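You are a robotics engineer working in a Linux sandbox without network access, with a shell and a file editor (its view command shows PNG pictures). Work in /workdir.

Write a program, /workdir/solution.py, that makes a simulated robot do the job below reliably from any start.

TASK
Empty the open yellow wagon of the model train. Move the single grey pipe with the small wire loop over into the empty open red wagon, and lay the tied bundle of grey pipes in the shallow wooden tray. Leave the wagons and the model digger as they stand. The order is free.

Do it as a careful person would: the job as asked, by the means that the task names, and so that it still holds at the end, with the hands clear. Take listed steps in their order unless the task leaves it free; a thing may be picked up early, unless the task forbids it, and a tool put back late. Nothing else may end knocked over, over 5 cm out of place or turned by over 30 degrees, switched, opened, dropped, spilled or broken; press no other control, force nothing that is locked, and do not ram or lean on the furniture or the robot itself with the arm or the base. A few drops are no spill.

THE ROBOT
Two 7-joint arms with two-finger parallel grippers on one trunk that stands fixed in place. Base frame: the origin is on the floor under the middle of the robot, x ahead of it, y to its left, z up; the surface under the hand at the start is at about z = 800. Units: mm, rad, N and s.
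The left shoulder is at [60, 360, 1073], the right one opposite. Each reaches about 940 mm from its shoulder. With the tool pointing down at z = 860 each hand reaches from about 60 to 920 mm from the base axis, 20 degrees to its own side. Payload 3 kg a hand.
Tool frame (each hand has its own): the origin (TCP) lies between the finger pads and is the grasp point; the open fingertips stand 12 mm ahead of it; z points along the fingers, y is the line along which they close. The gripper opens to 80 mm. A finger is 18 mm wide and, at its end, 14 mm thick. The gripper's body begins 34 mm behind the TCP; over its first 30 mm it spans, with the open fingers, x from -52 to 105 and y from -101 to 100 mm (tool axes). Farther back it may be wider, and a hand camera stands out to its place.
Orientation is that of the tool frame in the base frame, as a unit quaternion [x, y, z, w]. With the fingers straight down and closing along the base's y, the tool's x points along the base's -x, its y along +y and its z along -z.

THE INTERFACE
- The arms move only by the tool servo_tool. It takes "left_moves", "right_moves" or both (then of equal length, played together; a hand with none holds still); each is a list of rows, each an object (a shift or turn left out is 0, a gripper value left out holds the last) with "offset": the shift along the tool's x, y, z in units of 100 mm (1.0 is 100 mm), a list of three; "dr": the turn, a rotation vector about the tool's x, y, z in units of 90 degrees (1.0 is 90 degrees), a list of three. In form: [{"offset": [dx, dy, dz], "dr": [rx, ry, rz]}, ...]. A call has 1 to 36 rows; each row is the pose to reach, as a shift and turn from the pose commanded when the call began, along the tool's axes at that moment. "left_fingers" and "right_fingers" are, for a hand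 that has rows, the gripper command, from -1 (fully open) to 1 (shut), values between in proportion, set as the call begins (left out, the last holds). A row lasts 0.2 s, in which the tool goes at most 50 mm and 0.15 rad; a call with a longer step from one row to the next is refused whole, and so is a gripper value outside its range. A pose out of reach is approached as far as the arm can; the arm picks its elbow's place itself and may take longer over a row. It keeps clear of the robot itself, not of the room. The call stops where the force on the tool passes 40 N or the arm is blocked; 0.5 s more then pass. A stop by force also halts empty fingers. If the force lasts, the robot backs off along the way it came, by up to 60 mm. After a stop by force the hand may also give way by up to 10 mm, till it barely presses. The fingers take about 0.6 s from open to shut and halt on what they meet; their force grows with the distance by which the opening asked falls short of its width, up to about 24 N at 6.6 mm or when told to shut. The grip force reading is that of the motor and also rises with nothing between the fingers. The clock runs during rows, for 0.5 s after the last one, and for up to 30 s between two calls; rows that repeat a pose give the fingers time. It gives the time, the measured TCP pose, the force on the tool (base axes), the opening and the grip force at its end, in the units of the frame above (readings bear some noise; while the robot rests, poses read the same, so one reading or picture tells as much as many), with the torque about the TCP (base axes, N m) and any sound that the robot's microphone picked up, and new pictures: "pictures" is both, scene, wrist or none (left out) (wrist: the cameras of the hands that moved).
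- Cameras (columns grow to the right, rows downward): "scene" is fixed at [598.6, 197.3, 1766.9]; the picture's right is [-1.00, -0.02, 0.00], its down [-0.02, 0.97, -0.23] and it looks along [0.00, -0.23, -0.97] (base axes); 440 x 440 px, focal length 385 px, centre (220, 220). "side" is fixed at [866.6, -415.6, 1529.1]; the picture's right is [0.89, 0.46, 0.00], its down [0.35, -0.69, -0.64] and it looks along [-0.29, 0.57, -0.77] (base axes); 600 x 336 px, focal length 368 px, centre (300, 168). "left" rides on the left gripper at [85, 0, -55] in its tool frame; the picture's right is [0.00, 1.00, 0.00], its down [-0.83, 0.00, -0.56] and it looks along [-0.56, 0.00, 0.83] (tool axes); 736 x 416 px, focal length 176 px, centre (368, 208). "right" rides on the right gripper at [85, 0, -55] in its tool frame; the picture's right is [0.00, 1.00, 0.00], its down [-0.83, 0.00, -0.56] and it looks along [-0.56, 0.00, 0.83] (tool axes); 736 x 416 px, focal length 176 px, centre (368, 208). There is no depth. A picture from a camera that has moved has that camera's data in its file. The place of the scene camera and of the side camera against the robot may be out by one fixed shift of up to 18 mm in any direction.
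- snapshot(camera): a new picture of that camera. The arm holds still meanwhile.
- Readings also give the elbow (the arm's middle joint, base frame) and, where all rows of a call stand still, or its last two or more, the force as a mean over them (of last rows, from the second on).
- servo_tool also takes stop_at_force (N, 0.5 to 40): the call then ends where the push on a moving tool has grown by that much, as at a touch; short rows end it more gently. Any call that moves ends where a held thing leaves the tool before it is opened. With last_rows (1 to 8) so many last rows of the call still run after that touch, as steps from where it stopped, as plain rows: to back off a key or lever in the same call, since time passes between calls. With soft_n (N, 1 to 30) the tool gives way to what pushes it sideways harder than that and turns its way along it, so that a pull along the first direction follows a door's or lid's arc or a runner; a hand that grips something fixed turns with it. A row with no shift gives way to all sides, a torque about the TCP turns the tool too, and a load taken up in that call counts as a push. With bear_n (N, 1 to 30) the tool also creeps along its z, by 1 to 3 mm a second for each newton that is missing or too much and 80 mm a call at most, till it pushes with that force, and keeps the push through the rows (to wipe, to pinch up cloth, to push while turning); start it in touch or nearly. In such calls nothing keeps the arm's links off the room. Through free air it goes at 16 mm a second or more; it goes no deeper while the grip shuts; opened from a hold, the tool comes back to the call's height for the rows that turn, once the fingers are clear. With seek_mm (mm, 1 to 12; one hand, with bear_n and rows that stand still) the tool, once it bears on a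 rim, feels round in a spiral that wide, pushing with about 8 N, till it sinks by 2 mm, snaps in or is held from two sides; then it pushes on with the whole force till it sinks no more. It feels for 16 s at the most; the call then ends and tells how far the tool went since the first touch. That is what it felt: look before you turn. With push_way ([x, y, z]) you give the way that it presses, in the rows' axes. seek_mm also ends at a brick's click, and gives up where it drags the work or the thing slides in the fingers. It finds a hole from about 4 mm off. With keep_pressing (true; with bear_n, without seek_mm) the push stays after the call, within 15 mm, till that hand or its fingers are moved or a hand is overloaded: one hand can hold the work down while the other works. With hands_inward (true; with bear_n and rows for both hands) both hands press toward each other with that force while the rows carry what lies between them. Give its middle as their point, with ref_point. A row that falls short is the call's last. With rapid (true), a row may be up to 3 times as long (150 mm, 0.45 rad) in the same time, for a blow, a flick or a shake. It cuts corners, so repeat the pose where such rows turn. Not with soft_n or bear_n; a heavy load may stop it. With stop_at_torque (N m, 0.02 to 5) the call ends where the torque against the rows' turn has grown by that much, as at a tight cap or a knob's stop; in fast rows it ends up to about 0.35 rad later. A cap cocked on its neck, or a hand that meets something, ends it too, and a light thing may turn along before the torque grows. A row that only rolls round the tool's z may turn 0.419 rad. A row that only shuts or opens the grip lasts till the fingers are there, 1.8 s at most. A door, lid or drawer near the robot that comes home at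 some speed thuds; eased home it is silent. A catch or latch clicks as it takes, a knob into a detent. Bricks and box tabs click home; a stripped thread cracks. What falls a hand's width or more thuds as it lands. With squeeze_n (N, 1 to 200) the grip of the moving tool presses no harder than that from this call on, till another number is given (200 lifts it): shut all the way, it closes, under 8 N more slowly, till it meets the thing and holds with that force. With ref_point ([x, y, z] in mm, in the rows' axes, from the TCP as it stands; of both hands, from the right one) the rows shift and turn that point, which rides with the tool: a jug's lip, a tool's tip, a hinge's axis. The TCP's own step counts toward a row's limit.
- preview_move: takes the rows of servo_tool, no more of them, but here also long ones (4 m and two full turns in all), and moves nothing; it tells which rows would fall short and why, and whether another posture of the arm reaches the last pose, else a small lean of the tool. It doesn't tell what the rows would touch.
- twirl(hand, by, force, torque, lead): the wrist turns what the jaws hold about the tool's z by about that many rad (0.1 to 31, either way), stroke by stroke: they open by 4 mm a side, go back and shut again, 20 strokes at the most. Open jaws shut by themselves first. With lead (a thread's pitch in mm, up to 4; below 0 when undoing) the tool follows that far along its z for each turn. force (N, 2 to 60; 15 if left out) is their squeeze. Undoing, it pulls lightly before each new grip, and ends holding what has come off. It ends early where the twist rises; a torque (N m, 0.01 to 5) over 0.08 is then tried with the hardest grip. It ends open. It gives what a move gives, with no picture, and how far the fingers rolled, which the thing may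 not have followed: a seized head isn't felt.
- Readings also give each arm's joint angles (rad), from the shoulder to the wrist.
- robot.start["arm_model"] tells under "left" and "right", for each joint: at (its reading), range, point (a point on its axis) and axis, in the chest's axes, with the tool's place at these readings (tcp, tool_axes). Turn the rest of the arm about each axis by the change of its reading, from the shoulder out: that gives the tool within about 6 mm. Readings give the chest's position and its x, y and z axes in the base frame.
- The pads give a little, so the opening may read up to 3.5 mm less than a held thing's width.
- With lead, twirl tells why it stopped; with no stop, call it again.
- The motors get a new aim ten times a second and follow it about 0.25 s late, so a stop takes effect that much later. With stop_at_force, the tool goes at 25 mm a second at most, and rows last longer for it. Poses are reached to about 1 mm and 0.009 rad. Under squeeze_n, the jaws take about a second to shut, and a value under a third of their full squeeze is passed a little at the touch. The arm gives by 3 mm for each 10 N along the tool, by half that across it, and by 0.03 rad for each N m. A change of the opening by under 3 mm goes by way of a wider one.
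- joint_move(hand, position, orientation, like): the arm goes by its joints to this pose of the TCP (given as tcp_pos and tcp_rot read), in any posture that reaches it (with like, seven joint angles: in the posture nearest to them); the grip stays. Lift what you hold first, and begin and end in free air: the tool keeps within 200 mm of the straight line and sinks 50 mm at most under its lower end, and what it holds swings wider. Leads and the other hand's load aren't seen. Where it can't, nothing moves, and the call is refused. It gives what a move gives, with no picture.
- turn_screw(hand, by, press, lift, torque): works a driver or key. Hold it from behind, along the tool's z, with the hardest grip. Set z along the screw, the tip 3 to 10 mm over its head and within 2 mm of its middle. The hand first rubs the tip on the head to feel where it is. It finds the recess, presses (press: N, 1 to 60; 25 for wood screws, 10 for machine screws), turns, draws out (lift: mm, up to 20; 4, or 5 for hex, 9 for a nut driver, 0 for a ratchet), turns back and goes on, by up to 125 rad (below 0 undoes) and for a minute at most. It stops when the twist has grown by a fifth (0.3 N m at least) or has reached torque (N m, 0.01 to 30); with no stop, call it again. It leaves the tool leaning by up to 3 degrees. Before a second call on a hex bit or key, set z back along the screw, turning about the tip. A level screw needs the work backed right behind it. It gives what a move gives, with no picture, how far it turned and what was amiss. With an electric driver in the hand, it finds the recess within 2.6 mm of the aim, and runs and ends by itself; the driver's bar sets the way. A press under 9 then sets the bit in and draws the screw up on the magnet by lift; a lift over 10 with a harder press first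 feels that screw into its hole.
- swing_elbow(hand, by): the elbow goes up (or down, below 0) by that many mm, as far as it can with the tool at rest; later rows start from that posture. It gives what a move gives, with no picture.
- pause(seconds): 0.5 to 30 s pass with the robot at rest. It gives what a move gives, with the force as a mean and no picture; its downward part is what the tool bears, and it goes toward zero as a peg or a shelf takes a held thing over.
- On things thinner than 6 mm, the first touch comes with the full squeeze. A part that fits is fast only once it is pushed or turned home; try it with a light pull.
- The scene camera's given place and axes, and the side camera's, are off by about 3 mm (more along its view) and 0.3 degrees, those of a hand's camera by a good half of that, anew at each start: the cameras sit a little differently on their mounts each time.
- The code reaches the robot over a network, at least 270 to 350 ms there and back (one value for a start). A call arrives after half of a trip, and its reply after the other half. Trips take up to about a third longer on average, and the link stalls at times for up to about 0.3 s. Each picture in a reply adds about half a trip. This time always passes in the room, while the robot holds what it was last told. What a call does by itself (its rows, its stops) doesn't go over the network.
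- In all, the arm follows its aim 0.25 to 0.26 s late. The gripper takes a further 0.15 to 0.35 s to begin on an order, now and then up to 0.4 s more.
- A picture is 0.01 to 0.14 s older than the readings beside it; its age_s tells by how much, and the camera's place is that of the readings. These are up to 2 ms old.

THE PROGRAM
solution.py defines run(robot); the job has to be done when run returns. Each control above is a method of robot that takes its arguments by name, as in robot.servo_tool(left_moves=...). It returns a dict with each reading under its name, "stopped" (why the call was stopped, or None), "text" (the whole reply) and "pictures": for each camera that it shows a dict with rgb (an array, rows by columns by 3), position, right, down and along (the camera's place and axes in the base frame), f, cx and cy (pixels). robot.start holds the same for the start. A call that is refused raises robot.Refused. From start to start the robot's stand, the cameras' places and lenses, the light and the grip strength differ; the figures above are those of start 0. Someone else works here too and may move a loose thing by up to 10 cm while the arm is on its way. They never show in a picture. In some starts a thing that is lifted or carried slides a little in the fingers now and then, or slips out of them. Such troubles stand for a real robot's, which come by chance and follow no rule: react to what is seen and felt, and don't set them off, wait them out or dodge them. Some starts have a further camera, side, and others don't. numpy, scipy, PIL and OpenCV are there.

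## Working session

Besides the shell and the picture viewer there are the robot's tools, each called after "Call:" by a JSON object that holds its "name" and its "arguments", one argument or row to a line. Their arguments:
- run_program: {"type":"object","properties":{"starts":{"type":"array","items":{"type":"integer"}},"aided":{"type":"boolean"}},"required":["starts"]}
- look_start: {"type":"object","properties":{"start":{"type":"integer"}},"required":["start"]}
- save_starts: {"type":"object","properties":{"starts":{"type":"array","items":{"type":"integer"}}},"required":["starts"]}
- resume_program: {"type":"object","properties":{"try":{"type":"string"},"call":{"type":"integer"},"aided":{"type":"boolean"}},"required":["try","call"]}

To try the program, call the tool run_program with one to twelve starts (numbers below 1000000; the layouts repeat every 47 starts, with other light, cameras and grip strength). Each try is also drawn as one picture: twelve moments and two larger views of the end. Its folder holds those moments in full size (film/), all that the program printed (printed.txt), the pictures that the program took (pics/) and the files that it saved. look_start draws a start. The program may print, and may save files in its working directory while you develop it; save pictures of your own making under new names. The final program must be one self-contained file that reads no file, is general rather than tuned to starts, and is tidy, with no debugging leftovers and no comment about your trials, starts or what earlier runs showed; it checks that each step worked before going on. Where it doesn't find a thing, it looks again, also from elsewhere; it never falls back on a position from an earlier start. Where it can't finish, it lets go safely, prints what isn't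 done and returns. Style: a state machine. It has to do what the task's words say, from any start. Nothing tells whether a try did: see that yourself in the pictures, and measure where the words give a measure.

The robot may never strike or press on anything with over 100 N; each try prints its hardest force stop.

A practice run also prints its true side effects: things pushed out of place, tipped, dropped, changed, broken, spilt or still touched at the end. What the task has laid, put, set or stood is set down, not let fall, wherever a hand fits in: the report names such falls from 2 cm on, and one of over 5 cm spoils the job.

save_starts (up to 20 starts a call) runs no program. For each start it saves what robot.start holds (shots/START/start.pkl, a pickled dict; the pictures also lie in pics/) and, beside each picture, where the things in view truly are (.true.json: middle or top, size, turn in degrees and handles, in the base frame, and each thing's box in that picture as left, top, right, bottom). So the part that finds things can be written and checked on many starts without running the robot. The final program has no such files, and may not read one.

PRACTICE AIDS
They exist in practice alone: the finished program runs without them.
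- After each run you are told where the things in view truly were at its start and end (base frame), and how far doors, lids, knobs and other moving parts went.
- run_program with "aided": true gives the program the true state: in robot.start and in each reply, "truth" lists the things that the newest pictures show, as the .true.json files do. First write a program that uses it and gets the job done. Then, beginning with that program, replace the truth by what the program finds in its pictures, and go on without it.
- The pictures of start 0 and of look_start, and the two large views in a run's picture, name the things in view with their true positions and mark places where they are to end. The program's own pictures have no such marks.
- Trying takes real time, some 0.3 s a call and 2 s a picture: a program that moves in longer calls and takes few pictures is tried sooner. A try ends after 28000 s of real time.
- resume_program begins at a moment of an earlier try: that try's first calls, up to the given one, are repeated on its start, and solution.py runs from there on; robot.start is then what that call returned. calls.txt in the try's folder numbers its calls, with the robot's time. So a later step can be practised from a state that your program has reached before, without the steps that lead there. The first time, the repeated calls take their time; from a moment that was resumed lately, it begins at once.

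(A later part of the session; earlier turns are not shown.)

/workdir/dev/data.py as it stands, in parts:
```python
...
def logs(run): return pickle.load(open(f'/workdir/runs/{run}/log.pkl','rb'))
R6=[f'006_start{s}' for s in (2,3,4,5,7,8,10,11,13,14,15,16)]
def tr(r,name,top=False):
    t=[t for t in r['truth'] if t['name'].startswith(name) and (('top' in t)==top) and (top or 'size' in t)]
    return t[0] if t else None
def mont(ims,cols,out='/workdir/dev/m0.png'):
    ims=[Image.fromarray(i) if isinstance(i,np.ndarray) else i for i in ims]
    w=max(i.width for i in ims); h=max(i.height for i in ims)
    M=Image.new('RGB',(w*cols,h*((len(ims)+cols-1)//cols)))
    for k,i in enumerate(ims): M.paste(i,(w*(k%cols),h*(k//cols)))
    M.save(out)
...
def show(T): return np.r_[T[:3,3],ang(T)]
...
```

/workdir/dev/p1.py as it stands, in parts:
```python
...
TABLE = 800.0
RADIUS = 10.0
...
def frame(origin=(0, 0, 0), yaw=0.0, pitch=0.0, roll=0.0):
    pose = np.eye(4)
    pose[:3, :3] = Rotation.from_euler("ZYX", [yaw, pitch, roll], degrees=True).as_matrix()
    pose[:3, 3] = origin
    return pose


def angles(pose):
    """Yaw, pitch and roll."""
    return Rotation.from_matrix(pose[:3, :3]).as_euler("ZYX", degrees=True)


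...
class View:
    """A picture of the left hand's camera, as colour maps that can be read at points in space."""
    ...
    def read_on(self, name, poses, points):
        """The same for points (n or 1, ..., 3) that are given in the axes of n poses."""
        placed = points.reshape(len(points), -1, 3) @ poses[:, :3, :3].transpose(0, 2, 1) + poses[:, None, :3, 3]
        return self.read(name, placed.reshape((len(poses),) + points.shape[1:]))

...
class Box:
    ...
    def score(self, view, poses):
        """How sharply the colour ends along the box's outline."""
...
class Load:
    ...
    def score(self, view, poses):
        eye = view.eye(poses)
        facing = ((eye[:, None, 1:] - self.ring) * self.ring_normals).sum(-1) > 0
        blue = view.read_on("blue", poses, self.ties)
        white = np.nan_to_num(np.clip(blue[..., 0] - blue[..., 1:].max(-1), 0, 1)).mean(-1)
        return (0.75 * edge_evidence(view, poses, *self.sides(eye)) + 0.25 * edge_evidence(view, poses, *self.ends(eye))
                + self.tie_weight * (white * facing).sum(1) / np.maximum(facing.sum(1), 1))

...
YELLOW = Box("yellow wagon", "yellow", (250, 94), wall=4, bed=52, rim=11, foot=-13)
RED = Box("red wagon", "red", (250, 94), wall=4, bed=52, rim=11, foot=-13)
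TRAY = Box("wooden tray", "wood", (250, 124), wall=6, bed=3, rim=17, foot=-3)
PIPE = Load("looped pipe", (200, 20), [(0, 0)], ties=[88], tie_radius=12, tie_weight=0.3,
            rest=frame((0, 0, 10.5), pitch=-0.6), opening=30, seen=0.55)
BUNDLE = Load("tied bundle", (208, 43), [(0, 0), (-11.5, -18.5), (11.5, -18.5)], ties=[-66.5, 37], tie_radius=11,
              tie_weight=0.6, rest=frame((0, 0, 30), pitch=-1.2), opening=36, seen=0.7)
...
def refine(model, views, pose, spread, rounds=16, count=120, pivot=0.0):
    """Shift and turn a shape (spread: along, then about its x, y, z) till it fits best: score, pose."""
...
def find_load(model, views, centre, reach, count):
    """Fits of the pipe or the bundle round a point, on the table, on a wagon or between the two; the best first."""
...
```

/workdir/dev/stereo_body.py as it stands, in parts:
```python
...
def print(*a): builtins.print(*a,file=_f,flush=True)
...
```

```bash
cd /workdir && cat dev/base.py && cat dev/aided2_body.py && cat dev/data.py && cat dev/t7.py && cat dev/dump.py
```

```text
import numpy as np, pickle
from scipy.spatial.transform import Rotation as Rot
def pose(r,h):
    return np.array(r[h+'_tcp_pos'],float), Rot.from_quat(r[h+'_tcp_rot']).as_matrix()
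def ori(xdir_deg, lean_deg=0, roll_deg=0):
    a=np.radians(xdir_deg); x=np.array([np.cos(a),np.sin(a),0]); z=np.array([0,0,-1.]); y=np.cross(z,x)
    R=np.c_[x,y,z]
    return R@Rot.from_euler('y',-lean_deg,degrees=True).as_matrix()@Rot.from_euler('x',roll_deg,degrees=True).as_matrix()
class Bot:
    def __init__(s,robot):
        s.r=robot; s.last=robot.start; s.log=[]
    def rows(s,h,way,step=40,astep=0.13):
        p0,R0=pose(s.last,h); out=[]; p,R=p0,R0
        for q,Q in way:
            q=np.array(q,float); Q=R if Q is None else Q
            w=Rot.from_matrix(R.T@Q).as_rotvec()
            n=max(1,int(np.ceil(max(np.linalg.norm(q-p)/step,np.linalg.norm(w)/astep))))
            for i in range(1,n+1):
                out.append((p+(q-p)*i/n, R@Rot.from_rotvec(w*i/n).as_matrix()))
            p,R=q,Q
        return [dict(offset=list(map(float,R0.T@(p-p0)/100)),dr=list(map(float,Rot.from_matrix(R0.T@R).as_rotvec()/(np.pi/2)))) for p,R in out]
    def move(s,h,way,step=40,fingers=None,hold=0,**kw):
        rows=s.rows(h,way,step)
        rows+= [rows[-1]]*hold
        a={h+'_moves':rows}
        if fingers is not None: a[h+'_fingers']=fingers
        s.last=s.r.servo_tool(**a,**kw)
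        r=s.last
        print(h,'t',r['time'],'pos',r[h+'_tcp_pos'],'want',np.round(way[-1][0],1),'F',r[h+'_ft_force'],'T',r[h+'_ft_torque'],'open',r[h+'_opening'],r[h+'_finger_force'],'stop',r['stopped'],'q',r[h+'_joint angles'])
        return r
    def settle(s,h,p,R,**kw):
        return s.move(h,[(p,R)],hold=1,**kw)
def grip(mm): return float(np.clip(1-mm/40,-1,1))
import builtins
_f=open('out.txt','w')
def print(*a): builtins.print(*a,file=_f,flush=True)
K={}
def upd(r):
    for t in r.get('truth') or []:
        n=t['name']
        if 'top' in t: t=dict(t,centre=t['top'],tilt=0,foot_top_z=0); n+=' top'
        if 'size' in t and 'centre' in t:
            if n in K and (np.linalg.norm(np.array(K[n]['centre'])-t['centre'])>1.5 or abs(K[n]['tilt']-t['tilt'])>1): print('   TRUTH',n,t['centre'],t['yaw'],t['tilt'],t['foot_top_z'],'rel',np.round(np.array(t['centre'])-r['left_tcp_pos']))
            K[n]=t
C=lambda n: np.array(K[n]['centre'])
PIPE='pipe with the small wire loop'; BUN='tied bundle of pipes'; TRAY='pipe tray top'; RED='red wagon bed top'
def run(robot):
    b=Bot(robot); upd(robot.start); LOG=[]
    def mv(way,h='left',tag='',**kw):
        r=b.move(h,way,**kw)
        if r.get('pictures'):
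            upd(r); r['tag']=tag; LOG.append(r); pickle.dump(LOG,open('log.pkl','wb'))
        return r
    held=lambda: b.last['left_opening']>10
    p,_=pose(b.last,'right')
    mv([((400,p[1],1100),ori(180)),((400,-480,1100),ori(180))],h='right')
    mv([((450,150,1100),ori(180))],pictures='both',tag='S0',hold=1)
    w=C(RED); x0=w[0]
    for k,dy in enumerate((40,100,200,280)):
        mv([((x0-170,w[1]+dy,1050),ori(180,5))],pictures='wrist',tag=f'S{k+1}',hold=1)
    for attempt in range(3):
        c=C(BUN); R=ori(90)
        mv([((c[0]-45,c[1],1010),R)],pictures='wrist',tag='BA',hold=1,fingers=-1)
        mv([((c[0]+35,c[1],1010),R)],pictures='wrist',tag='BB',hold=1)
        c=C(BUN)
        mv([((c[0],c[1],935),R)],pictures='wrist',fingers=grip(36),tag='BC',hold=1)
        c=C(BUN)
        if abs(c[2]-872)>3: print('ODD'); return
        mv([((c[0],c[1],905),R)],hold=1)
        mv([((c[0],c[1],887),R)],stop_at_force=3,hold=1)
        mv([((c[0],c[1],887),R)],fingers=1,hold=4,pictures='wrist',tag='Bgrip')
        mv([((c[0],c[1],915),R)],step=8,pictures='wrist',tag='Blift',hold=1)
        t=C(TRAY)
        if held(): mv([((c[0]-100,c[1],915),R),((t[0],t[1]+150,885),R)],step=25,pictures='wrist',tag='Bcarry',hold=1)
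        t=C(TRAY)
        if held(): mv([((t[0],t[1],875),R)],step=25,pictures='wrist',tag='Bover',hold=1)
        if held(): mv([((t[0],t[1],830),R)],stop_at_force=2.5,pictures='wrist',tag='Bdown')
        if held(): break
        print('SLIP bundle')
        p,_=pose(b.last,'left'); mv([((p[0],p[1],1000),R)],pictures='both',fingers=-1,tag='Bslip',hold=3)
    p,_=pose(b.last,'left')
    mv([(p,R)],fingers=grip(30),hold=3,pictures='wrist',tag='Bopen')
    mv([(p+[0,0,30],R),(p+[0,30,140],R)],pictures='wrist',tag='Bafter',step=20,hold=1)
    for attempt in range(3):
        c=C(PIPE)
        mv([((t[0],c[1],1000),ori(90)),((c[0]-45,c[1],1000),ori(90))],pictures='wrist',tag='PA',fingers=-1,hold=1)
        mv([((c[0]+25,c[1],1000),ori(90))],pictures='wrist',tag='PB',hold=1)
        c=C(PIPE); y=c[1]+72; x=c[0]-.5; R=ori(90,12)
        if K[PIPE]['foot_top_z'][0]<849 or K[PIPE]['tilt']%180 in range(3,3) or c[1]<w[1]+290: print('ODD'); return
        mv([((x,y-20,920),ori(90))],pictures='wrist',fingers=grip(30),hold=1,tag='PC')
        mv([((x,y,895),R)],hold=1)
        mv([((x,y,878),R)],stop_at_force=3,hold=1)
        mv([((x0+2,y,878),R)],stop_at_force=3,hold=1,pictures='wrist',tag='Pnudged')
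        mv([((x0+5,y,868),R)],stop_at_force=3,hold=1)
        p,_=pose(b.last,'left')
        mv([(p,R)],fingers=1,hold=4,pictures='wrist',tag='Pgrip')
        mv([(p+[0,0,28],R)],step=8,pictures='wrist',tag='Plift',hold=1)
        w=C(RED)
        if held(): mv([((w[0]-8,w[1]+200,896),R)],step=25,pictures='wrist',tag='Pcarry',hold=1)
        w=C(RED)
        if held(): mv([((w[0]-8,w[1]+82,890),R)],step=20,pictures='wrist',tag='Pover',hold=1)
        if held(): mv([((w[0]-8,w[1]+82,860),R)],stop_at_force=2.5,pictures='wrist',tag='Pdown')
        if held(): break
        print('SLIP pipe')
        p,_=pose(b.last,'left'); mv([(p+[0,5,25],R),((p[0],max(p[1],w[1]+180),1000),R)],pictures='both',tag='Pslip',hold=3)
    p,_=pose(b.last,'left')
    mv([(p,R)],fingers=grip(30),hold=3)
    mv([(p+[0,5,25],R),(p+[0,70,90],R)],step=20,pictures='wrist',tag='Pafter',fingers=None,hold=1)
    mv([((x0-170,w[1]+100,1050),ori(180,5))],pictures='both',fingers=-1,tag='end',hold=1)
import sys,pickle; sys.path.insert(0,'/workdir/dev')
import numpy as np
from PIL import Image, ImageDraw
np.set_printoptions(precision=1,suppress=True,linewidth=200)
def logs(run): return pickle.load(open(f'/workdir/runs/{run}/log.pkl','rb'))
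R6=[f'006_start{s}' for s in (2,3,4,5,7,8,10,11,13,14,15,16)]
def tr(r,name,top=False):
    t=[t for t in r['truth'] if t['name'].startswith(name) and (('top' in t)==top) and (top or 'size' in t)]
    return t[0] if t else None
def mont(ims,cols,out='/workdir/dev/m0.png'):
    ims=[Image.fromarray(i) if isinstance(i,np.ndarray) else i for i in ims]
    w=max(i.width for i in ims); h=max(i.height for i in ims)
    M=Image.new('RGB',(w*cols,h*((len(ims)+cols-1)//cols)))
    for k,i in enumerate(ims): M.paste(i,(w*(k%cols),h*(k//cols)))
    M.save(out)
from scipy.spatial.transform import Rotation
def ang(T): return Rotation.from_matrix(T[:3,:3]).as_euler('ZYX',degrees=True)
def show(T): return np.r_[T[:3,3],ang(T)]
def by(L,tag,k=0): return [r for r in L if r['tag']==tag][k]
from data import *
from p1 import *
def tp(r,m):
    t=tr(r,'tied' if m is BUNDLE else 'pipe with')
    if t is None: return None,None
    return frame(np.array(t['centre'])+[0,0,9.5 if m is BUNDLE else -9],t['yaw']),t['tilt']
for run in R6+['010_start8']:
    L=logs(run); cal=View(logs('006_start'+run[9:])[0]).calibration; out=run[9:].ljust(3); o2='   '
    for i,r in enumerate(L):
        if r['tag'] in('PB','Pafter','end'):
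            T0,tilt=tp(r,PIPE); V=[View(r,cal)]+([View(L[i-1],cal)] if r['tag']!='Pafter' else [])
            if T0 is None: continue
            if r['tag']=='Pafter': s,T=refine(PIPE,V,T0,(3,3,0,0,0,1))
            else: s,T=find_load(PIPE,V,T0[:3,3],120,1)[0]
            out+=f" {r['tag']}[{tilt}] {angles(T)[0]:.0f} {s:.2f} r%d %.3f u%.3f o%.3f"%loop_roll(V,T)
        if r['tag'] in('Plift','Pover','Blift','Bover') and r['left_opening']>10:
            m=PIPE if r['tag'][0]=='P' else BUNDLE; T0,tilt=tp(r,m); v=View(r,cal)
            if T0 is None: continue
            init=v.tool@frame((-72,0,6),0,0,0)@frame(yaw=180,roll=180) if m is BUNDLE and 0 else frame(v.tool[:3,3]+([0,-72,-5.5] if m is PIPE else [0,0,-5.5]),-90)
            s,T=refine(m,[v],init,(3,.7,4,0 if m.round else 3,3,.5),pivot=-72 if m.round else 0); o2+=f" {r['tag']}[{tilt}] {(show(T)-show(T0))[[1,2,4]]} {s:.2f}"
    print(out); print(o2)
import sys,pickle,numpy as np
from PIL import Image, ImageDraw
def logs(run): return pickle.load(open(f'/workdir/runs/{run}/log.pkl','rb'))
if __name__=='__main__':
    run=sys.argv[1]; tags=sys.argv[2].split(','); sc=float(sys.argv[3]); cols=int(sys.argv[4])
    L=logs(run); ims=[]
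    for r in L:
        if r['tag'] in tags:
            im=Image.fromarray(r['pictures']['left']['rgb']); im=im.resize((int(736*sc),int(416*sc)),Image.LANCZOS)
            ImageDraw.Draw(im).text((3,3),r['tag'],fill=(0,255,255)); ims.append(im)
    w,h=ims[0].size
    M=Image.new('RGB',(w*cols,h*((len(ims)+cols-1)//cols)))
    for k,i in enumerate(ims): M.paste(i,(w*(k%cols),h*(k//cols)))
    M.save('/workdir/dev/m0.png')
```

View /workdir/start0/pics/000_side.png

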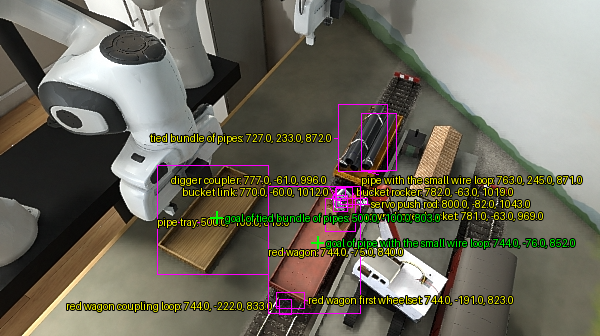

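```bash
cd /workdir/dev && python dump.py 006_start2 Pgrip,Plift,Pcarry,Pover,Pdown,Pafter 1 2 && cat ../runs/006_start2/out.txt | cut -c1-220 | tail -32
```

```text
left t 28.5 pos [627.7, 233.1, 914.3] want [627. 233. 915.] F [0.0, 0.2, -0.6] T [0.02, 0.01, 0.01] open 20.0 27.9 stop None q [-0.408, 0.38, 0.646, 2.087, -0.321, 0.771, -1.131]
   TRUTH tied bundle of pipes [628.0, 234.0, 899.0] -90.0 0 [878.0, 919.0] rel [  0.   1. -15.]
left t 32.5 pos [399.5, 51.5, 884.1] want [400.  50. 885.] F [-0.2, 0.8, -0.5] T [0.01, 0.01, -0.01] open 20.0 27.9 stop None q [-0.176, 0.127, 0.89, 2.531, -0.195, 0.545, -0.698]
   TRUTH tied bundle of pipes [400.0, 52.0, 869.0] -90.0 0 [848.0, 890.0] rel [  0.   0. -15.]
left t 35.1 pos [401.2, -99.8, 875.0] want [ 400. -100.  875.] F [0.2, -0.5, -0.8] T [-0.01, -0.02, 0.02] open 20.0 27.7 stop None q [0.192, 0.489, 0.749, 2.119, -0.52, 0.717, -0.288]
   TRUTH tied bundle of pipes [401.0, -99.0, 859.0] -90.0 1 [839.0, 880.0] rel [ -0.   1. -16.]
left t 37.8 pos [398.9, -101.4, 839.6] want [ 400. -100.  830.] F [0.1, -0.3, 0.4] T [0.0, 0.0, 0.02] open 20.0 28.1 stop stopped in row 2 (left hand): the force on the tool changed by as much as was asked; the commanded
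   TRUTH tied bundle of pipes [399.0, -101.0, 824.0] -90.0 0 [804.0, 845.0] rel [  0.   0. -16.]
left t 39.6 pos [398.6, -100.5, 840.1] want [ 398.9 -101.4  839.6] F [-0.5, -0.6, 0.8] T [-0.01, 0.02, 0.01] open 29.7 0.1 stop None q [0.241, 0.56, 0.689, 2.112, -0.581, 0.661, -0.246]
left t 42.4 pos [397.8, -72.9, 980.1] want [398.9 -71.4 979.6] F [-0.2, 0.2, -0.3] T [0.04, -0.01, -0.03] open 29.7 0.0 stop None q [-0.009, 0.187, 0.935, 2.175, -0.197, 0.864, -0.525]
left t 46.4 pos [620.2, 248.6, 999.3] want [ 618.  245. 1000.] F [0.5, -0.1, 0.0] T [-0.01, -0.02, -0.05] open 79.9 0.1 stop None q [-0.264, 0.166, 0.475, 2.072, -0.099, 0.93, -1.304]
left t 47.9 pos [687.8, 244.7, 998.3] want [ 688.  245. 1000.] F [-0.4, 0.2, -0.4] T [-0.04, 0.0, -0.01] open 79.9 0.0 stop None q [-0.265, 0.379, 0.499, 1.801, -0.211, 1.014, -1.253]
left t 49.7 pos [662.0, 295.0, 923.7] want [662.5 297.  920. ] F [-0.1, -1.3, 0.5] T [-0.02, -0.04, -0.03] open 30.3 0.1 stop None q [-0.326, 0.387, 0.456, 1.997, -0.237, 0.805, -1.306]
left t 51.3 pos [662.6, 317.6, 894.7] want [662.5 317.  895. ] F [0.1, -0.1, -0.6] T [0.0, 0.0, 0.02] open 30.3 0.0 stop None q [-0.483, 0.459, 0.536, 2.021, -0.021, 0.717, -1.55]
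left t 53.0 pos [662.6, 316.7, 878.1] want [662.5 317.  878. ] F [0.2, 0.0, -0.9] T [0.02, 0.0, 0.03] open 30.3 0.1 stop None q [-0.464, 0.49, 0.517, 2.019, -0.045, 0.691, -1.534]
left t 54.6 pos [645.7, 316.8, 878.1] want [646. 317. 878.] F [0.0, 0.6, -0.4] T [-0.02, 0.04, 0.0] open 30.3 0.0 stop None q [-0.494, 0.45, 0.539, 2.089, -0.019, 0.661, -1.564]
   TRUTH pipe with the small wire loop [657.0, 245.0, 871.0] -86.0 0 [851.0, 891.0] rel [ 11. -72.  -7.]
left t 56.2 pos [648.9, 318.0, 867.6] want [649. 317. 868.] F [-0.1, 0.0, 0.4] T [-0.01, -0.01, -0.01] open 30.3 0.0 stop None q [-0.482, 0.478, 0.524, 2.075, -0.031, 0.646, -1.552]
left t 58.0 pos [649.3, 317.1, 868.0] want [648.9 318.  867.6] F [0.0, 0.0, 1.3] T [0.03, -0.01, -0.01] open 20.0 27.9 stop None q [-0.473, 0.475, 0.517, 2.079, -0.044, 0.639, -1.539]
   TRUTH pipe with the small wire loop [650.0, 245.0, 871.0] -90.0 1 [851.0, 891.0] rel [  1. -72.   3.]
left t 60.0 pos [648.4, 318.9, 896.2] want [648.9 318.  895.6] F [-0.1, 0.1, -0.7] T [0.04, 0.03, 0.0] open 20.0 27.2 stop None q [-0.503, 0.419, 0.546, 2.077, -0.002, 0.702, -1.564]
   TRUTH pipe with the small wire loop [649.0, 247.0, 900.0] -90.0 2 [879.0, 921.0] rel [  1. -72.   4.]
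left t 62.8 pos [636.3, 123.5, 897.1] want [636. 124. 896.] F [0.5, 0.1, 0.4] T [0.02, -0.01, 0.01] open 20.0 27.5 stop None q [-0.182, 0.489, 0.56, 1.998, -0.082, 0.654, -1.19]
   TRUTH pipe with the small wire loop [637.0, 52.0, 901.0] -90.0 2 [880.0, 922.0] rel [  1. -72.   4.]
left t 65.2 pos [634.6, 5.3, 887.5] want [636.   6. 890.] F [0.4, 0.0, -0.7] T [-0.01, 0.0, -0.03] open 20.0 27.8 stop None q [0.061, 0.628, 0.511, 1.799, -0.173, 0.688, -0.969]
   TRUTH pipe with the small wire loop [635.0, -66.0, 891.0] -90.0 2 [870.0, 911.0] rel [  0. -71.   4.]
left t 67.3 pos [635.6, 5.3, 868.1] want [636.   6. 860.] F [0.8, -0.1, 0.4] T [-0.02, 0.0, 0.04] open 20.0 27.9 stop stopped in row 1 (left hand): the force on the tool changed by as much as was asked; the commanded pos
   TRUTH pipe with the small wire loop [636.0, -66.0, 871.0] -90.0 2 [851.0, 891.0] rel [  0. -71.   3.]
left t 69.1 pos [635.3, 6.4, 868.9] want [635.6   5.3 868.1] F [0.2, 0.0, 0.5] T [0.02, 0.01, 0.02] open 30.0 0.1 stop None q [0.068, 0.661, 0.499, 1.798, -0.187, 0.66, -0.976]
left t 71.5 pos [635.7, 75.2, 955.5] want [635.6  75.3 958.1] F [0.5, -0.2, 0.4] T [0.01, 0.01, 0.0] open 30.0 0.0 stop None q [-0.115, 0.433, 0.581, 1.906, -0.054, 0.785, -1.117]
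   TRUTH pipe with the small wire loop [634.0, -65.0, 871.0] -90.0 0 [851.0, 891.0] rel [  -2. -140.  -84.]
left t 75.3 pos [474.0, 23.5, 1050.5] want [ 474.   24. 1050.] F [0.9, 0.1, -0.7] T [-0.02, -0.01, 0.01] open 79.9 0.1 stop None q [0.134, -0.065, 0.557, 2.208, -0.03, 0.92, 0.71]
```

View /workdir/dev/m0.png

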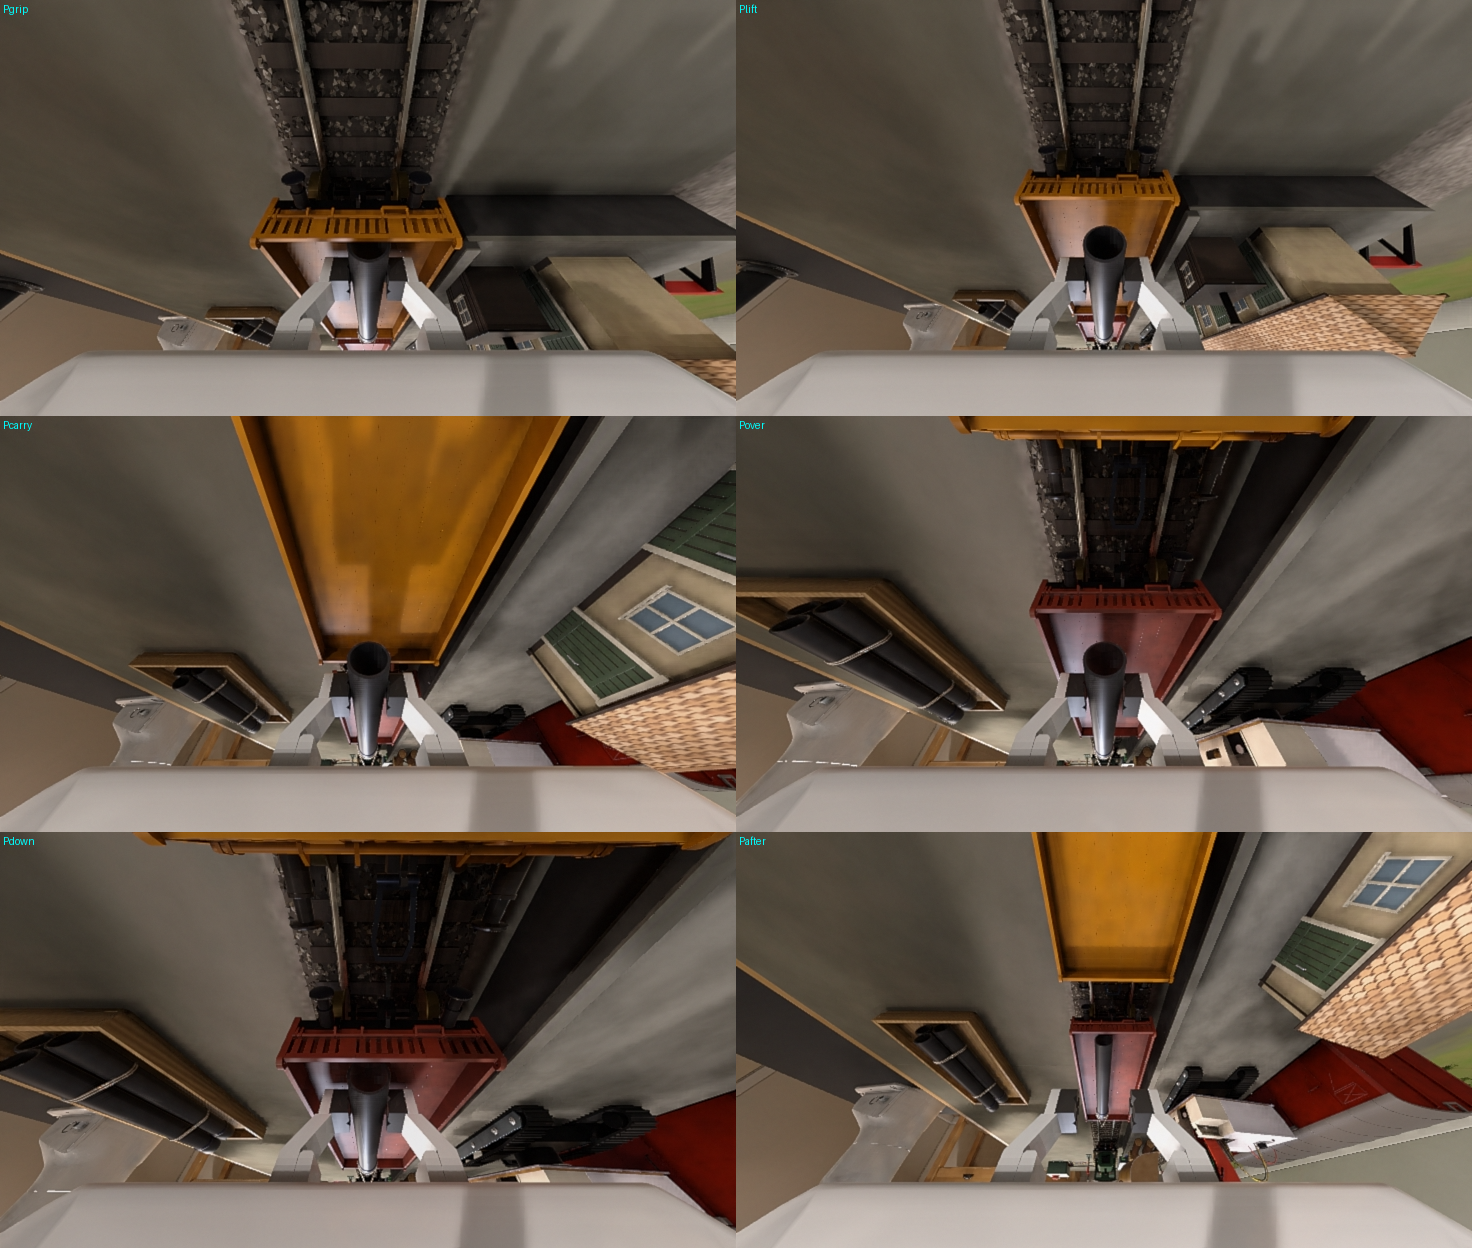

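```bash
cd /workdir/dev && cat > t8.py <<'EOF'
from data import *
ims=[]
for run in R6:
    L=logs(run)
    for tag in ('Plift','Pcarry','Pover'):
        rs=[r for r in L if r['tag']==tag and r['left_opening']>10]
        if rs:
            r=rs[0]; im=Image.fromarray(r['pictures']['left']['rgb'][215:355,333:403]).resize((140,280),Image.LANCZOS)
            t=tr(r,'pipe with')
            ImageDraw.Draw(im).text((2,2),run[9:]+tag+' '+str(t['tilt'] if t else ''),fill=(0,255,255)); ims.append(im)
mont(ims,11)
EOF
python t8.py
```

```text
(no output)
```

View /workdir/dev/m0.png

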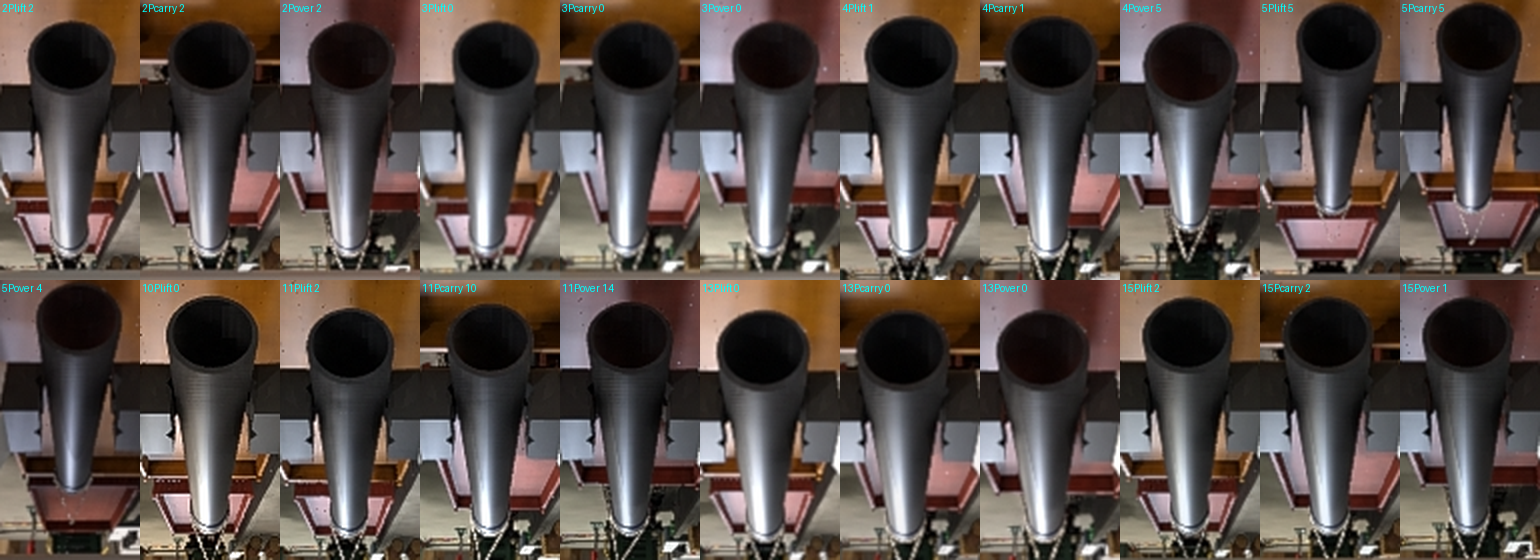

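```bash
cd /workdir/dev && cat > t9.py <<'EOF'
from data import *
from p1 import *
def sag(view, pose, pivot):
    pitches = np.arange(22, -5, -0.25)
    poses = np.array([pose @ frame((pivot, 0, 0), pitch=pitch) for pitch in pitches])
    top = np.array([[(88 - pivot, y, np.sqrt(RADIUS ** 2 - y * y)) for y in (-5, -2.5, 0, 2.5, 5)]])
    shade = np.log(view.read_on("rgb", poses, top))
    bend = np.abs(shade[6:] + shade[:-6] - 2 * shade[3:-3]).mean((1, 2))
    step = np.abs(shade[6:] - shade[:-6]).mean((1, 2))
    return pitches[3:-3],bend,step
import matplotlib; matplotlib.use('Agg'); import matplotlib.pyplot as plt
fig,ax=plt.subplots(2,1,figsize=(12,9))
for run in R6+['010_start8']:
    L=logs(run); cal=View(logs('006_start'+run[9:])[0]).calibration
    for r in L:
        if r['tag'] in('Plift','Pcarry','Pover') and r['left_opening']>10:
            v=View(r,cal); t=tr(r,'pipe with')
            init=frame(v.tool[:3,3]+[0,-72,-5.5],-90)
            p,b,s=sag(v,init,-72)
            print(run,r['tag'],t['tilt'],np.round(np.array(t['centre'])-v.tool[:3,3]),p[np.argmax(~(b<0.08))],p[np.argmax(~(s<0.15))],p[np.argmax(~(s<0.2))])
            ax[0].plot(p,b); ax[1].plot(p,s)
plt.savefig('m0.png')
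EOF
python t9.py; grep -h -A1 -B3 "stopped in" ../runs/006_start4/out.txt ../runs/006_start5/out.txt | cut -c1-170 | tail -22
```

```text
left t 34.8 pos [449.7, -149.9, 876.1] want [ 450. -150.  875.] F [-0.1, -0.3, -0.1] T [0.02, 0.05, 0.01] open 19.5 41.7 stop None q [0.592, 0.555, 0.354, 1.855, -0.267, 
   TRUTH tied bundle of pipes [449.0, -150.0, 862.0] -90.0 5 [839.0, 885.0] rel [ -1.  -0. -14.]
left t 37.7 pos [450.2, -150.6, 839.4] want [ 450. -150.  830.] F [-0.3, -0.1, -0.5] T [-0.08, -0.02, 0.02] open 19.5 42.4 stop stopped in row 2 (left hand): the force on
   TRUTH tied bundle of pipes [449.0, -150.0, 826.0] -90.0 5 [803.0, 848.0] rel [ -1.   1. -13.]
--
   TRUTH pipe with the small wire loop [685.0, 2.0, 901.0] -90.0 1 [880.0, 922.0] rel [ -1. -72.   4.]
left t 65.8 pos [686.3, -44.0, 889.8] want [686. -44. 890.] F [0.4, -0.9, -0.1] T [0.01, 0.0, 0.02] open 19.7 41.7 stop None q [0.37, 0.773, 0.22, 1.443, 0.042, 0.834, -1
   TRUTH pipe with the small wire loop [686.0, -117.0, 887.0] -90.0 5 [860.0, 915.0] rel [ -0. -73.  -3.]
left t 68.1 pos [686.6, -44.5, 868.6] want [686. -44. 860.] F [0.3, 0.4, 1.2] T [0.02, -0.02, 0.03] open 19.0 42.1 stop stopped in row 1 (left hand): the force on the too
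   TRUTH pipe with the small wire loop [684.0, -117.0, 871.0] -90.0 10 [850.0, 893.0] rel [ -3. -72.   2.]
--
   TRUTH tied bundle of pipes [400.0, -1.0, 868.0] -90.0 0 [848.0, 889.0] rel [ -0.  -1. -15.]
left t 34.0 pos [396.8, -150.7, 876.2] want [ 400. -150.  875.] F [0.2, -0.2, -1.8] T [0.01, -0.01, -0.03] open 19.7 34.4 stop None q [0.658, 0.476, 0.344, 1.981, -0.239,
   TRUTH tied bundle of pipes [397.0, -151.0, 861.0] -90.0 0 [841.0, 882.0] rel [  0.  -0. -15.]
left t 37.0 pos [401.7, -151.0, 839.3] want [ 400. -150.  830.] F [0.1, 0.0, -0.3] T [-0.1, -0.04, 0.02] open 19.7 34.0 stop stopped in row 2 (left hand): the force on th
   TRUTH tied bundle of pipes [402.0, -151.0, 824.0] -90.0 0 [804.0, 845.0] rel [  0.   0. -15.]
--
   TRUTH red wagon bed top [644.0, -540.0, 852.0] -90.0 0 0 rel [   8. -346.  -38.]
   TRUTH yellow wagon [644.0, -256.0, 840.0] -90.0 0 [816.0, 863.0] rel [  8. -62. -50.]
   TRUTH brown digger bucket [702.0, -228.0, 968.0] -61.0 158 [937.0, 999.0] rel [ 66. -34.  78.]
left t 69.6 pos [635.6, -194.0, 877.0] want [ 636. -194.  860.] F [0.1, -0.2, 1.1] T [-0.05, 0.02, 0.04] open 18.6 33.5 stop stopped in row 1 (left hand): the force on th
   TRUTH pipe with the small wire loop [633.0, -267.0, 871.0] -90.0 19 [849.0, 893.0] rel [ -3. -73.  -6.]Traceback (most recent call last):
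  File "/workdir/dev/t9.py", line 11, in <module>
    import matplotlib; matplotlib.use('Agg'); import matplotlib.pyplot as plt
    ^^^^^^^^^^^^^^^^^
ModuleNotFoundError: No module named 'matplotlib'
```

```bash
cd /workdir/dev && cat > t10.py <<'EOF'
from data import *
from p1 import *
def tb(L,box):
    for r in L:
        t=tr(r,{'red':'red wagon bed','yellow':'yellow wagon','wood':'pipe tray'}[box.colour],top=box is not YELLOW)
        if t: 
            c=np.array(t['top'] if 'top' in t else t['centre'],float); c[2]=TABLE+box.bed; return frame(c,90)
for run in ['011_start0','011_start5','011_start7','011_start14']:
    L=logs(run); cal=View(L[0]).calibration; V=[View(r,cal) for r in L]
    out=run
    for box in (YELLOW,RED,TRAY):
        T0=tb(L,box); s,T=refine(box,V,T0,(4,4,0,0,0,1.5)); out+=f' {box.colour} {(show(T)-show(T0))[[0,1,3]]} {s:.2f}'
    print(out)
for run in R6:
    L=logs(run); cal=View(L[0]).calibration; out=run[9:].ljust(3)
    for i,r in enumerate(L):
        box={'Blift':TRAY,'Bcarry':TRAY,'Bover':TRAY,'PB':RED,'Plift':RED,'Pcarry':RED,'Pover':RED}.get(r['tag'])
        if box is None or r['left_opening']<10: continue
        T0=tb(L[i::-1],box); V=[View(r,cal)]+([View(L[i-1],cal)] if r['tag']=='PB' else [])
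        s0=np.mean([box.score(v,T0[None])[0] for v in V]); s,T=refine(box,V,T0,(5,4,0,0,0,1.5)); out+=f" {r['tag']}{(show(T)-show(T0))[[0,1,3]]}{s0:.2f}/{s:.2f}"
    print(out)
EOF
python t10.py | tr -s ' '
```

```text
011_start0 yellow [-3.3 0.7 -0.3] 0.37 red [-4.5 -0.1 0.6] 0.67 wood [-0.3 0.7 -0.1] 0.44
011_start5 yellow [-2.8 -3.3 -0.4] 0.42 red [-4.6 -0.4 0.7] 0.57 wood [1.4 0.9 0. ] 0.51
011_start7 yellow [-7.3 -4.2 -0.2] 0.40 red [-6.8 0. 0.4] 0.68 wood [-0.6 1.1 -0.1] 0.44
011_start14 yellow [-2.7 -5.1 -0.1] 0.42 red [-2.7 0.6 0.1] 0.70 wood [ 5.7 2.4 -0.2] 0.49
2 Blift[6.6 0.7 1.5]0.33/0.40 Bcarry[3.4 1.4 0.1]0.20/0.25 Bover[0.9 2.5 0.1]0.32/0.34 PB[ 1. -3. -0.8]0.48/0.51 Plift[ 1.5 20.5 0.4]0.33/0.41 Pcarry[ 2.3 11.6 -1.2]0.21/0.28 Pover[ 1.5 -3.7 2.3]0.31/0.38
3 Blift[ 3.7 -2.4 0.7]0.33/0.40 Bcarry[-2.6 1.5 -1.7]0.24/0.27 Bover[0.7 2.1 0.1]0.31/0.34 PB[ 1.8 -3.6 -0.5]0.44/0.50 Plift[ 2.3 16.8 0.6]0.30/0.42 Pcarry[ 2.6 9.8 -0.9]0.18/0.26 Pover[ 3. -1.3 1. ]0.33/0.40
4 Blift[ 1.7 -0.5 1.4]0.39/0.41 Bcarry[ 1.2 0.7 -0.7]0.26/0.28 Bover[1.3 1.6 0.6]0.35/0.37 PB[ 2.2 -4.8 -0.5]0.41/0.49 Plift[ 2.2 13.4 0.5]0.32/0.42 Pcarry[ 2.3 10. 0.1]0.18/0.25 Pover[ 1.9 -1.2 0.2]0.37/0.44
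5 Blift[2.3 2.2 1. ]0.39/0.44 Bcarry[-0.4 5.5 0.2]0.22/0.29 Bover[-0.2 2.7 0. ]0.38/0.39 PB[ 2.4 -2.1 -0.3]0.47/0.54 Plift[ 2.8 21.9 0.3]0.29/0.42 Pcarry[ 2.8 17.7 0.4]0.28/0.40 Pover[4. 9.8 1.4]0.26/0.29
7 Blift[11.7 1.6 0.9]0.27/0.37
8 Blift[2.9 0.4 0.9]0.38/0.41 Bcarry[0.4 7.3 0.2]0.22/0.27 Bover[0.4 4.2 0.3]0.32/0.34 PB[ 1.4 -3.3 -0.2]0.50/0.54 PB[ 0.9 -2.7 -0.4]0.52/0.56
10 Blift[ 2.6 -0.8 0.8]0.40/0.43 Bcarry[ 2. 1.8 -0.1]0.24/0.29 Bover[-0.1 -0.7 0.3]0.33/0.35 PB[ 2.3 -4.3 -0.1]0.45/0.55 Plift[ 2.5 15.8 0.6]0.30/0.43 PB[ 1.1 -1.7 -0.4]0.57/0.61
11 Blift[ 3.7 -1.7 0.8]0.36/0.40 Bcarry[ 2.3 -1.1 -0.1]0.27/0.32 Bover[0.7 2. 0.2]0.36/0.39 PB[ 2.3 -7.5 -0.4]0.37/0.54 Plift[ 3.3 13.2 0.7]0.28/0.44 Pcarry[ 3.9 9. -0.9]0.16/0.26 Pover[ 2.8 -5.8 0.7]0.27/0.42
13 Blift[ 3.9 -3.9 1.4]0.29/0.39 Bcarry[ 2.1 -0.8 -0.1]0.25/0.29 Bover[0.8 1.9 0.1]0.33/0.35 PB[ 1.7 -7.1 -0.5]0.37/0.51 PB[ 1.6 -4.9 -0.2]0.44/0.53 Plift[ 1.8 12.6 0.4]0.34/0.41 Pcarry[ 2.1 -8.5 -0.5]0.17/0.23 Pover[ 2.4 -4.5 0.3]0.25/0.42
14 Blift[ 4.8 4.1 -1.1]0.17/0.30
15 Blift[7.3 2.9 1.9]0.26/0.40 Bcarry[1.8 7.3 0.7]0.20/0.27 Bover[0.3 1.5 0.2]0.36/0.38 PB[ 3.1 -0.5 -0.3]0.46/0.56 Plift[ 3.8 39.4 -0. ]0.22/0.38 Pcarry[ 5.7 15.5 -1.6]0.12/0.24 Pover[ 3.2 -1.3 0.5]0.36/0.42
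16 Blift[8.8 1.5 0.5]0.28/0.39 Bcarry[3. 2.7 1.5]0.22/0.26 Bover[0.8 1.2 0.1]0.33/0.35 PB[ 2.8 -3.7 -0.4]0.43/0.53 PB[ 1.7 -2.3 -0.5]0.47/0.52
```

```bash
cd /workdir/dev && sed -i '/matplotlib/d;/plt\./d;/ax\[0\]/d' t9.py && sed -i 's/p\[np.argmax(~(s<0.2))\])/p[np.argmax(~(s<0.2))],"bend before %.3f peak %.2f"%(b[:max(np.argmax(~(b<0.08))-6,1)].max(),np.nanmax(b[np.argmax(~(b<0.08)):][:8])),"step before %.2f"%s[:max(np.argmax(~(b<0.08))-6,1)].max())/' t9.py && python t9.py
```

```text
006_start2 Plift 2 [  1. -72.   4.] 1.25 1.0 0.75 bend before 0.018 peak 0.55 step before 0.07
006_start2 Pcarry 2 [  1. -72.   4.] 1.0 0.75 0.75 bend before 0.019 peak 0.69 step before 0.07
006_start2 Pover 2 [  0. -71.   4.] 1.5 1.5 1.25 bend before 0.026 peak 0.66 step before 0.08
006_start3 Plift 0 [ -1. -73.   3.] 1.5 1.25 0.75 bend before 0.011 peak 0.38 step before 0.04
006_start3 Pcarry 0 [ -1. -72.   4.] 1.25 1.0 0.75 bend before 0.028 peak 0.39 step before 0.05
006_start3 Pover 0 [ -1. -73.   3.] 1.25 1.0 0.5 bend before 0.028 peak 0.67 step before 0.07
006_start4 Plift 1 [ -0. -71.   3.] 1.0 0.5 -0.25 bend before 0.018 peak 0.56 step before 0.07
006_start4 Pcarry 1 [ -1. -72.   4.] 0.5 0.25 -0.25 bend before 0.021 peak 0.87 step before 0.06
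006_start4 Pover 5 [ -0. -73.  -3.] 5.25 5.0 5.0 bend before 0.017 peak 0.57 step before 0.05
006_start5 Plift 5 [  0. -72. -10.] 9.0 8.0 7.75 bend before 0.020 peak 0.58 step before 0.04
006_start5 Pcarry 5 [ -1. -73. -10.] 8.5 8.25 8.25 bend before 0.021 peak 0.42 step before 0.06
006_start5 Pover 4 [ -0. -73.  -8.] 8.25 8.25 8.0 bend before 0.041 peak 0.33 step before 0.07
006_start10 Plift 0 [  0. -71.   2.] 1.5 1.25 1.25 bend before 0.014 peak 0.58 step before 0.06
006_start11 Plift 2 [ -0. -74.   2.] 1.0 0.75 0.75 bend before 0.019 peak 0.65 step before 0.08
006_start11 Pcarry 10 [ -2. -75.   1.] 1.25 1.0 1.0 bend before 0.026 peak 0.58 step before 0.07
006_start11 Pover 14 [ -2. -75.   1.] 1.5 1.25 1.25 bend before 0.042 peak 0.71 step before 0.10
006_start13 Plift 0 [ -0. -71.   4.] 0.25 0.0 -0.75 bend before 0.027 peak 1.03 step before 0.09
006_start13 Pcarry 0 [  0. -71.   4.] 0.25 0.0 -0.75 bend before 0.015 peak 0.69 step before 0.06
006_start13 Pover 0 [ -1. -72.   4.] 0.25 0.25 0.0 bend before 0.041 peak 0.82 step before 0.12
006_start15 Plift 2 [  0. -73.   4.] 1.5 1.25 1.0 bend before 0.018 peak 0.55 step before 0.07
006_start15 Pcarry 2 [  1. -73.   3.] 1.75 1.5 1.5 bend before 0.015 peak 0.75 step before 0.08
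006_start15 Pover 1 [  0. -73.   2.] 1.75 1.75 1.5 bend before 0.030 peak 0.83 step before 0.11
010_start8 Plift 72 [  8. -73.  -4.] 2.25 2.0 1.75 bend before 0.027 peak 0.57 step before 0.08
010_start8 Pover 72 [  8. -73.  -4.] 2.0 1.75 1.5 bend before 0.033 peak 0.58 step before 0.13
```

```bash
cd /workdir/dev && cat > t11.py <<'EOF'
from data import *
from p1 import *
for run in R6:
    L=logs(run); cal=View(L[0]).calibration; out=run[9:].ljust(3)
    for i,r in enumerate(L):
        if r['tag'] in('BC','PC'):
            m=PIPE if r['tag']=='PC' else BUNDLE; name='tied' if m is BUNDLE else 'pipe with'
            V=[View(L[i-1],cal),View(L[i-2],cal)]
            c=np.array(tr(L[i-1],name)['centre'],float)
            s,T=find_load(m,V,c,60,1)[0]
            T=frame((*T[:2,3],852),angles(T)[0])@m.rest
            v=View(r,cal); s0,T0=refine(m,[v],T,(3,0.7,0,0,0,0.4),rounds=6); s1,T1=refine(m,[v],T,(10,10,0,0,0,3))
            out+=f" {r['tag']} {s:.2f} at {m.score(v,T[None])[0]:.2f} near {s0:.2f} wide {s1:.2f} {show(inv(T)@T1)[[0,1,3]]} moved{np.array(tr(r,name)['centre'])-c}"
    print(out)
EOF
python t11.py | tr -s ' '
```

```text
2 BC 1.29 at 1.18 near 1.28 wide 1.28 [-0.4 0.6 0.1] moved[0. 0. 0.] PC 1.04 at 1.03 near 1.05 wide 1.05 [0.6 0.1 0.2] moved[0. 0. 0.]
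3 BC 1.23 at 1.19 near 1.23 wide 1.23 [-0.3 0.3 -0. ] moved[0. 0. 0.] PC 1.13 at 1.14 near 1.15 wide 1.15 [ 0.5 0.1 -0. ] moved[0. 0. 0.]
4 BC 1.27 at 1.06 near 1.12 wide 1.12 [ 2.1 0.2 -0. ] moved[0. 0. 0.] PC 1.14 at 1.14 near 1.19 wide 1.19 [ 0.9 -0.4 0.1] moved[0. 0. 0.]
5 BC 1.24 at 1.16 near 1.18 wide 1.18 [0.3 0.1 0.2] moved[0. 0. 0.] PC 1.14 at 1.09 near 1.16 wide 1.16 [1.2 0.4 0.2] moved[0. 0. 0.]
7 BC 1.27 at 1.20 near 1.23 wide 1.23 [-0.1 -0.3 0.3] moved[0. 0. 0.] BC 1.03 at 0.13 near 0.31 wide 0.35 [ -6.6 -10.6 -2.9] moved[0. 0. 0.]
8 BC 1.30 at 1.23 near 1.24 wide 1.25 [-0.2 0.1 0.1] moved[0. 0. 0.] PC 1.21 at 0.01 near 0.14 wide 0.88 [ 27.7 -28.2 -0.5] moved[-28. -22. 0.]
10 BC 1.30 at 1.12 near 1.21 wide 1.22 [2.3 0.5 0.1] moved[0. 0. 0.] PC 1.21 at 1.21 near 1.24 wide 1.24 [0.8 0.4 0.2] moved[0. 0. 0.]
11 BC 1.31 at 1.09 near 1.17 wide 1.18 [ 2.6 -0.3 0. ] moved[0. 0. 0.] PC 1.16 at 1.11 near 1.22 wide 1.22 [ 1.8 -0.8 0.1] moved[0. 0. 0.]
13 BC 1.26 at 1.00 near 1.10 wide 1.11 [2.7 0. 0.2] moved[0. 0. 0.] PC 1.17 at -0.07 near 0.00 wide 0.90 [ 18.9 -26.9 -3.4] moved[-25. -16. 0.] PC 1.16 at 1.15 near 1.19 wide 1.19 [ 1.8 -0.2 0. ] moved[0. 0. 0.]
14 BC 1.24 at 0.89 near 0.91 wide 0.91 [0.4 0.2 0.1] moved[0. 0. 0.] BC 0.88 at 0.17 near 0.39 wide 0.43 [-8.1 5.9 2.5] moved[0. 0. 0.]
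15 BC 1.32 at 1.12 near 1.15 wide 1.15 [0.1 0.4 0.3] moved[0. 0. 0.] PC 1.20 at 1.18 near 1.21 wide 1.21 [1.2 0.1 0.3] moved[0. 0. 0.]
16 BC 1.34 at 1.26 near 1.27 wide 1.27 [-0.1 0.1 0.2] moved[0. 0. 0.] PC 1.16 at -0.07 near 0.01 wide 0.82 [ 12. -28.1 -4.2] moved[-28. -12. 0.]
```

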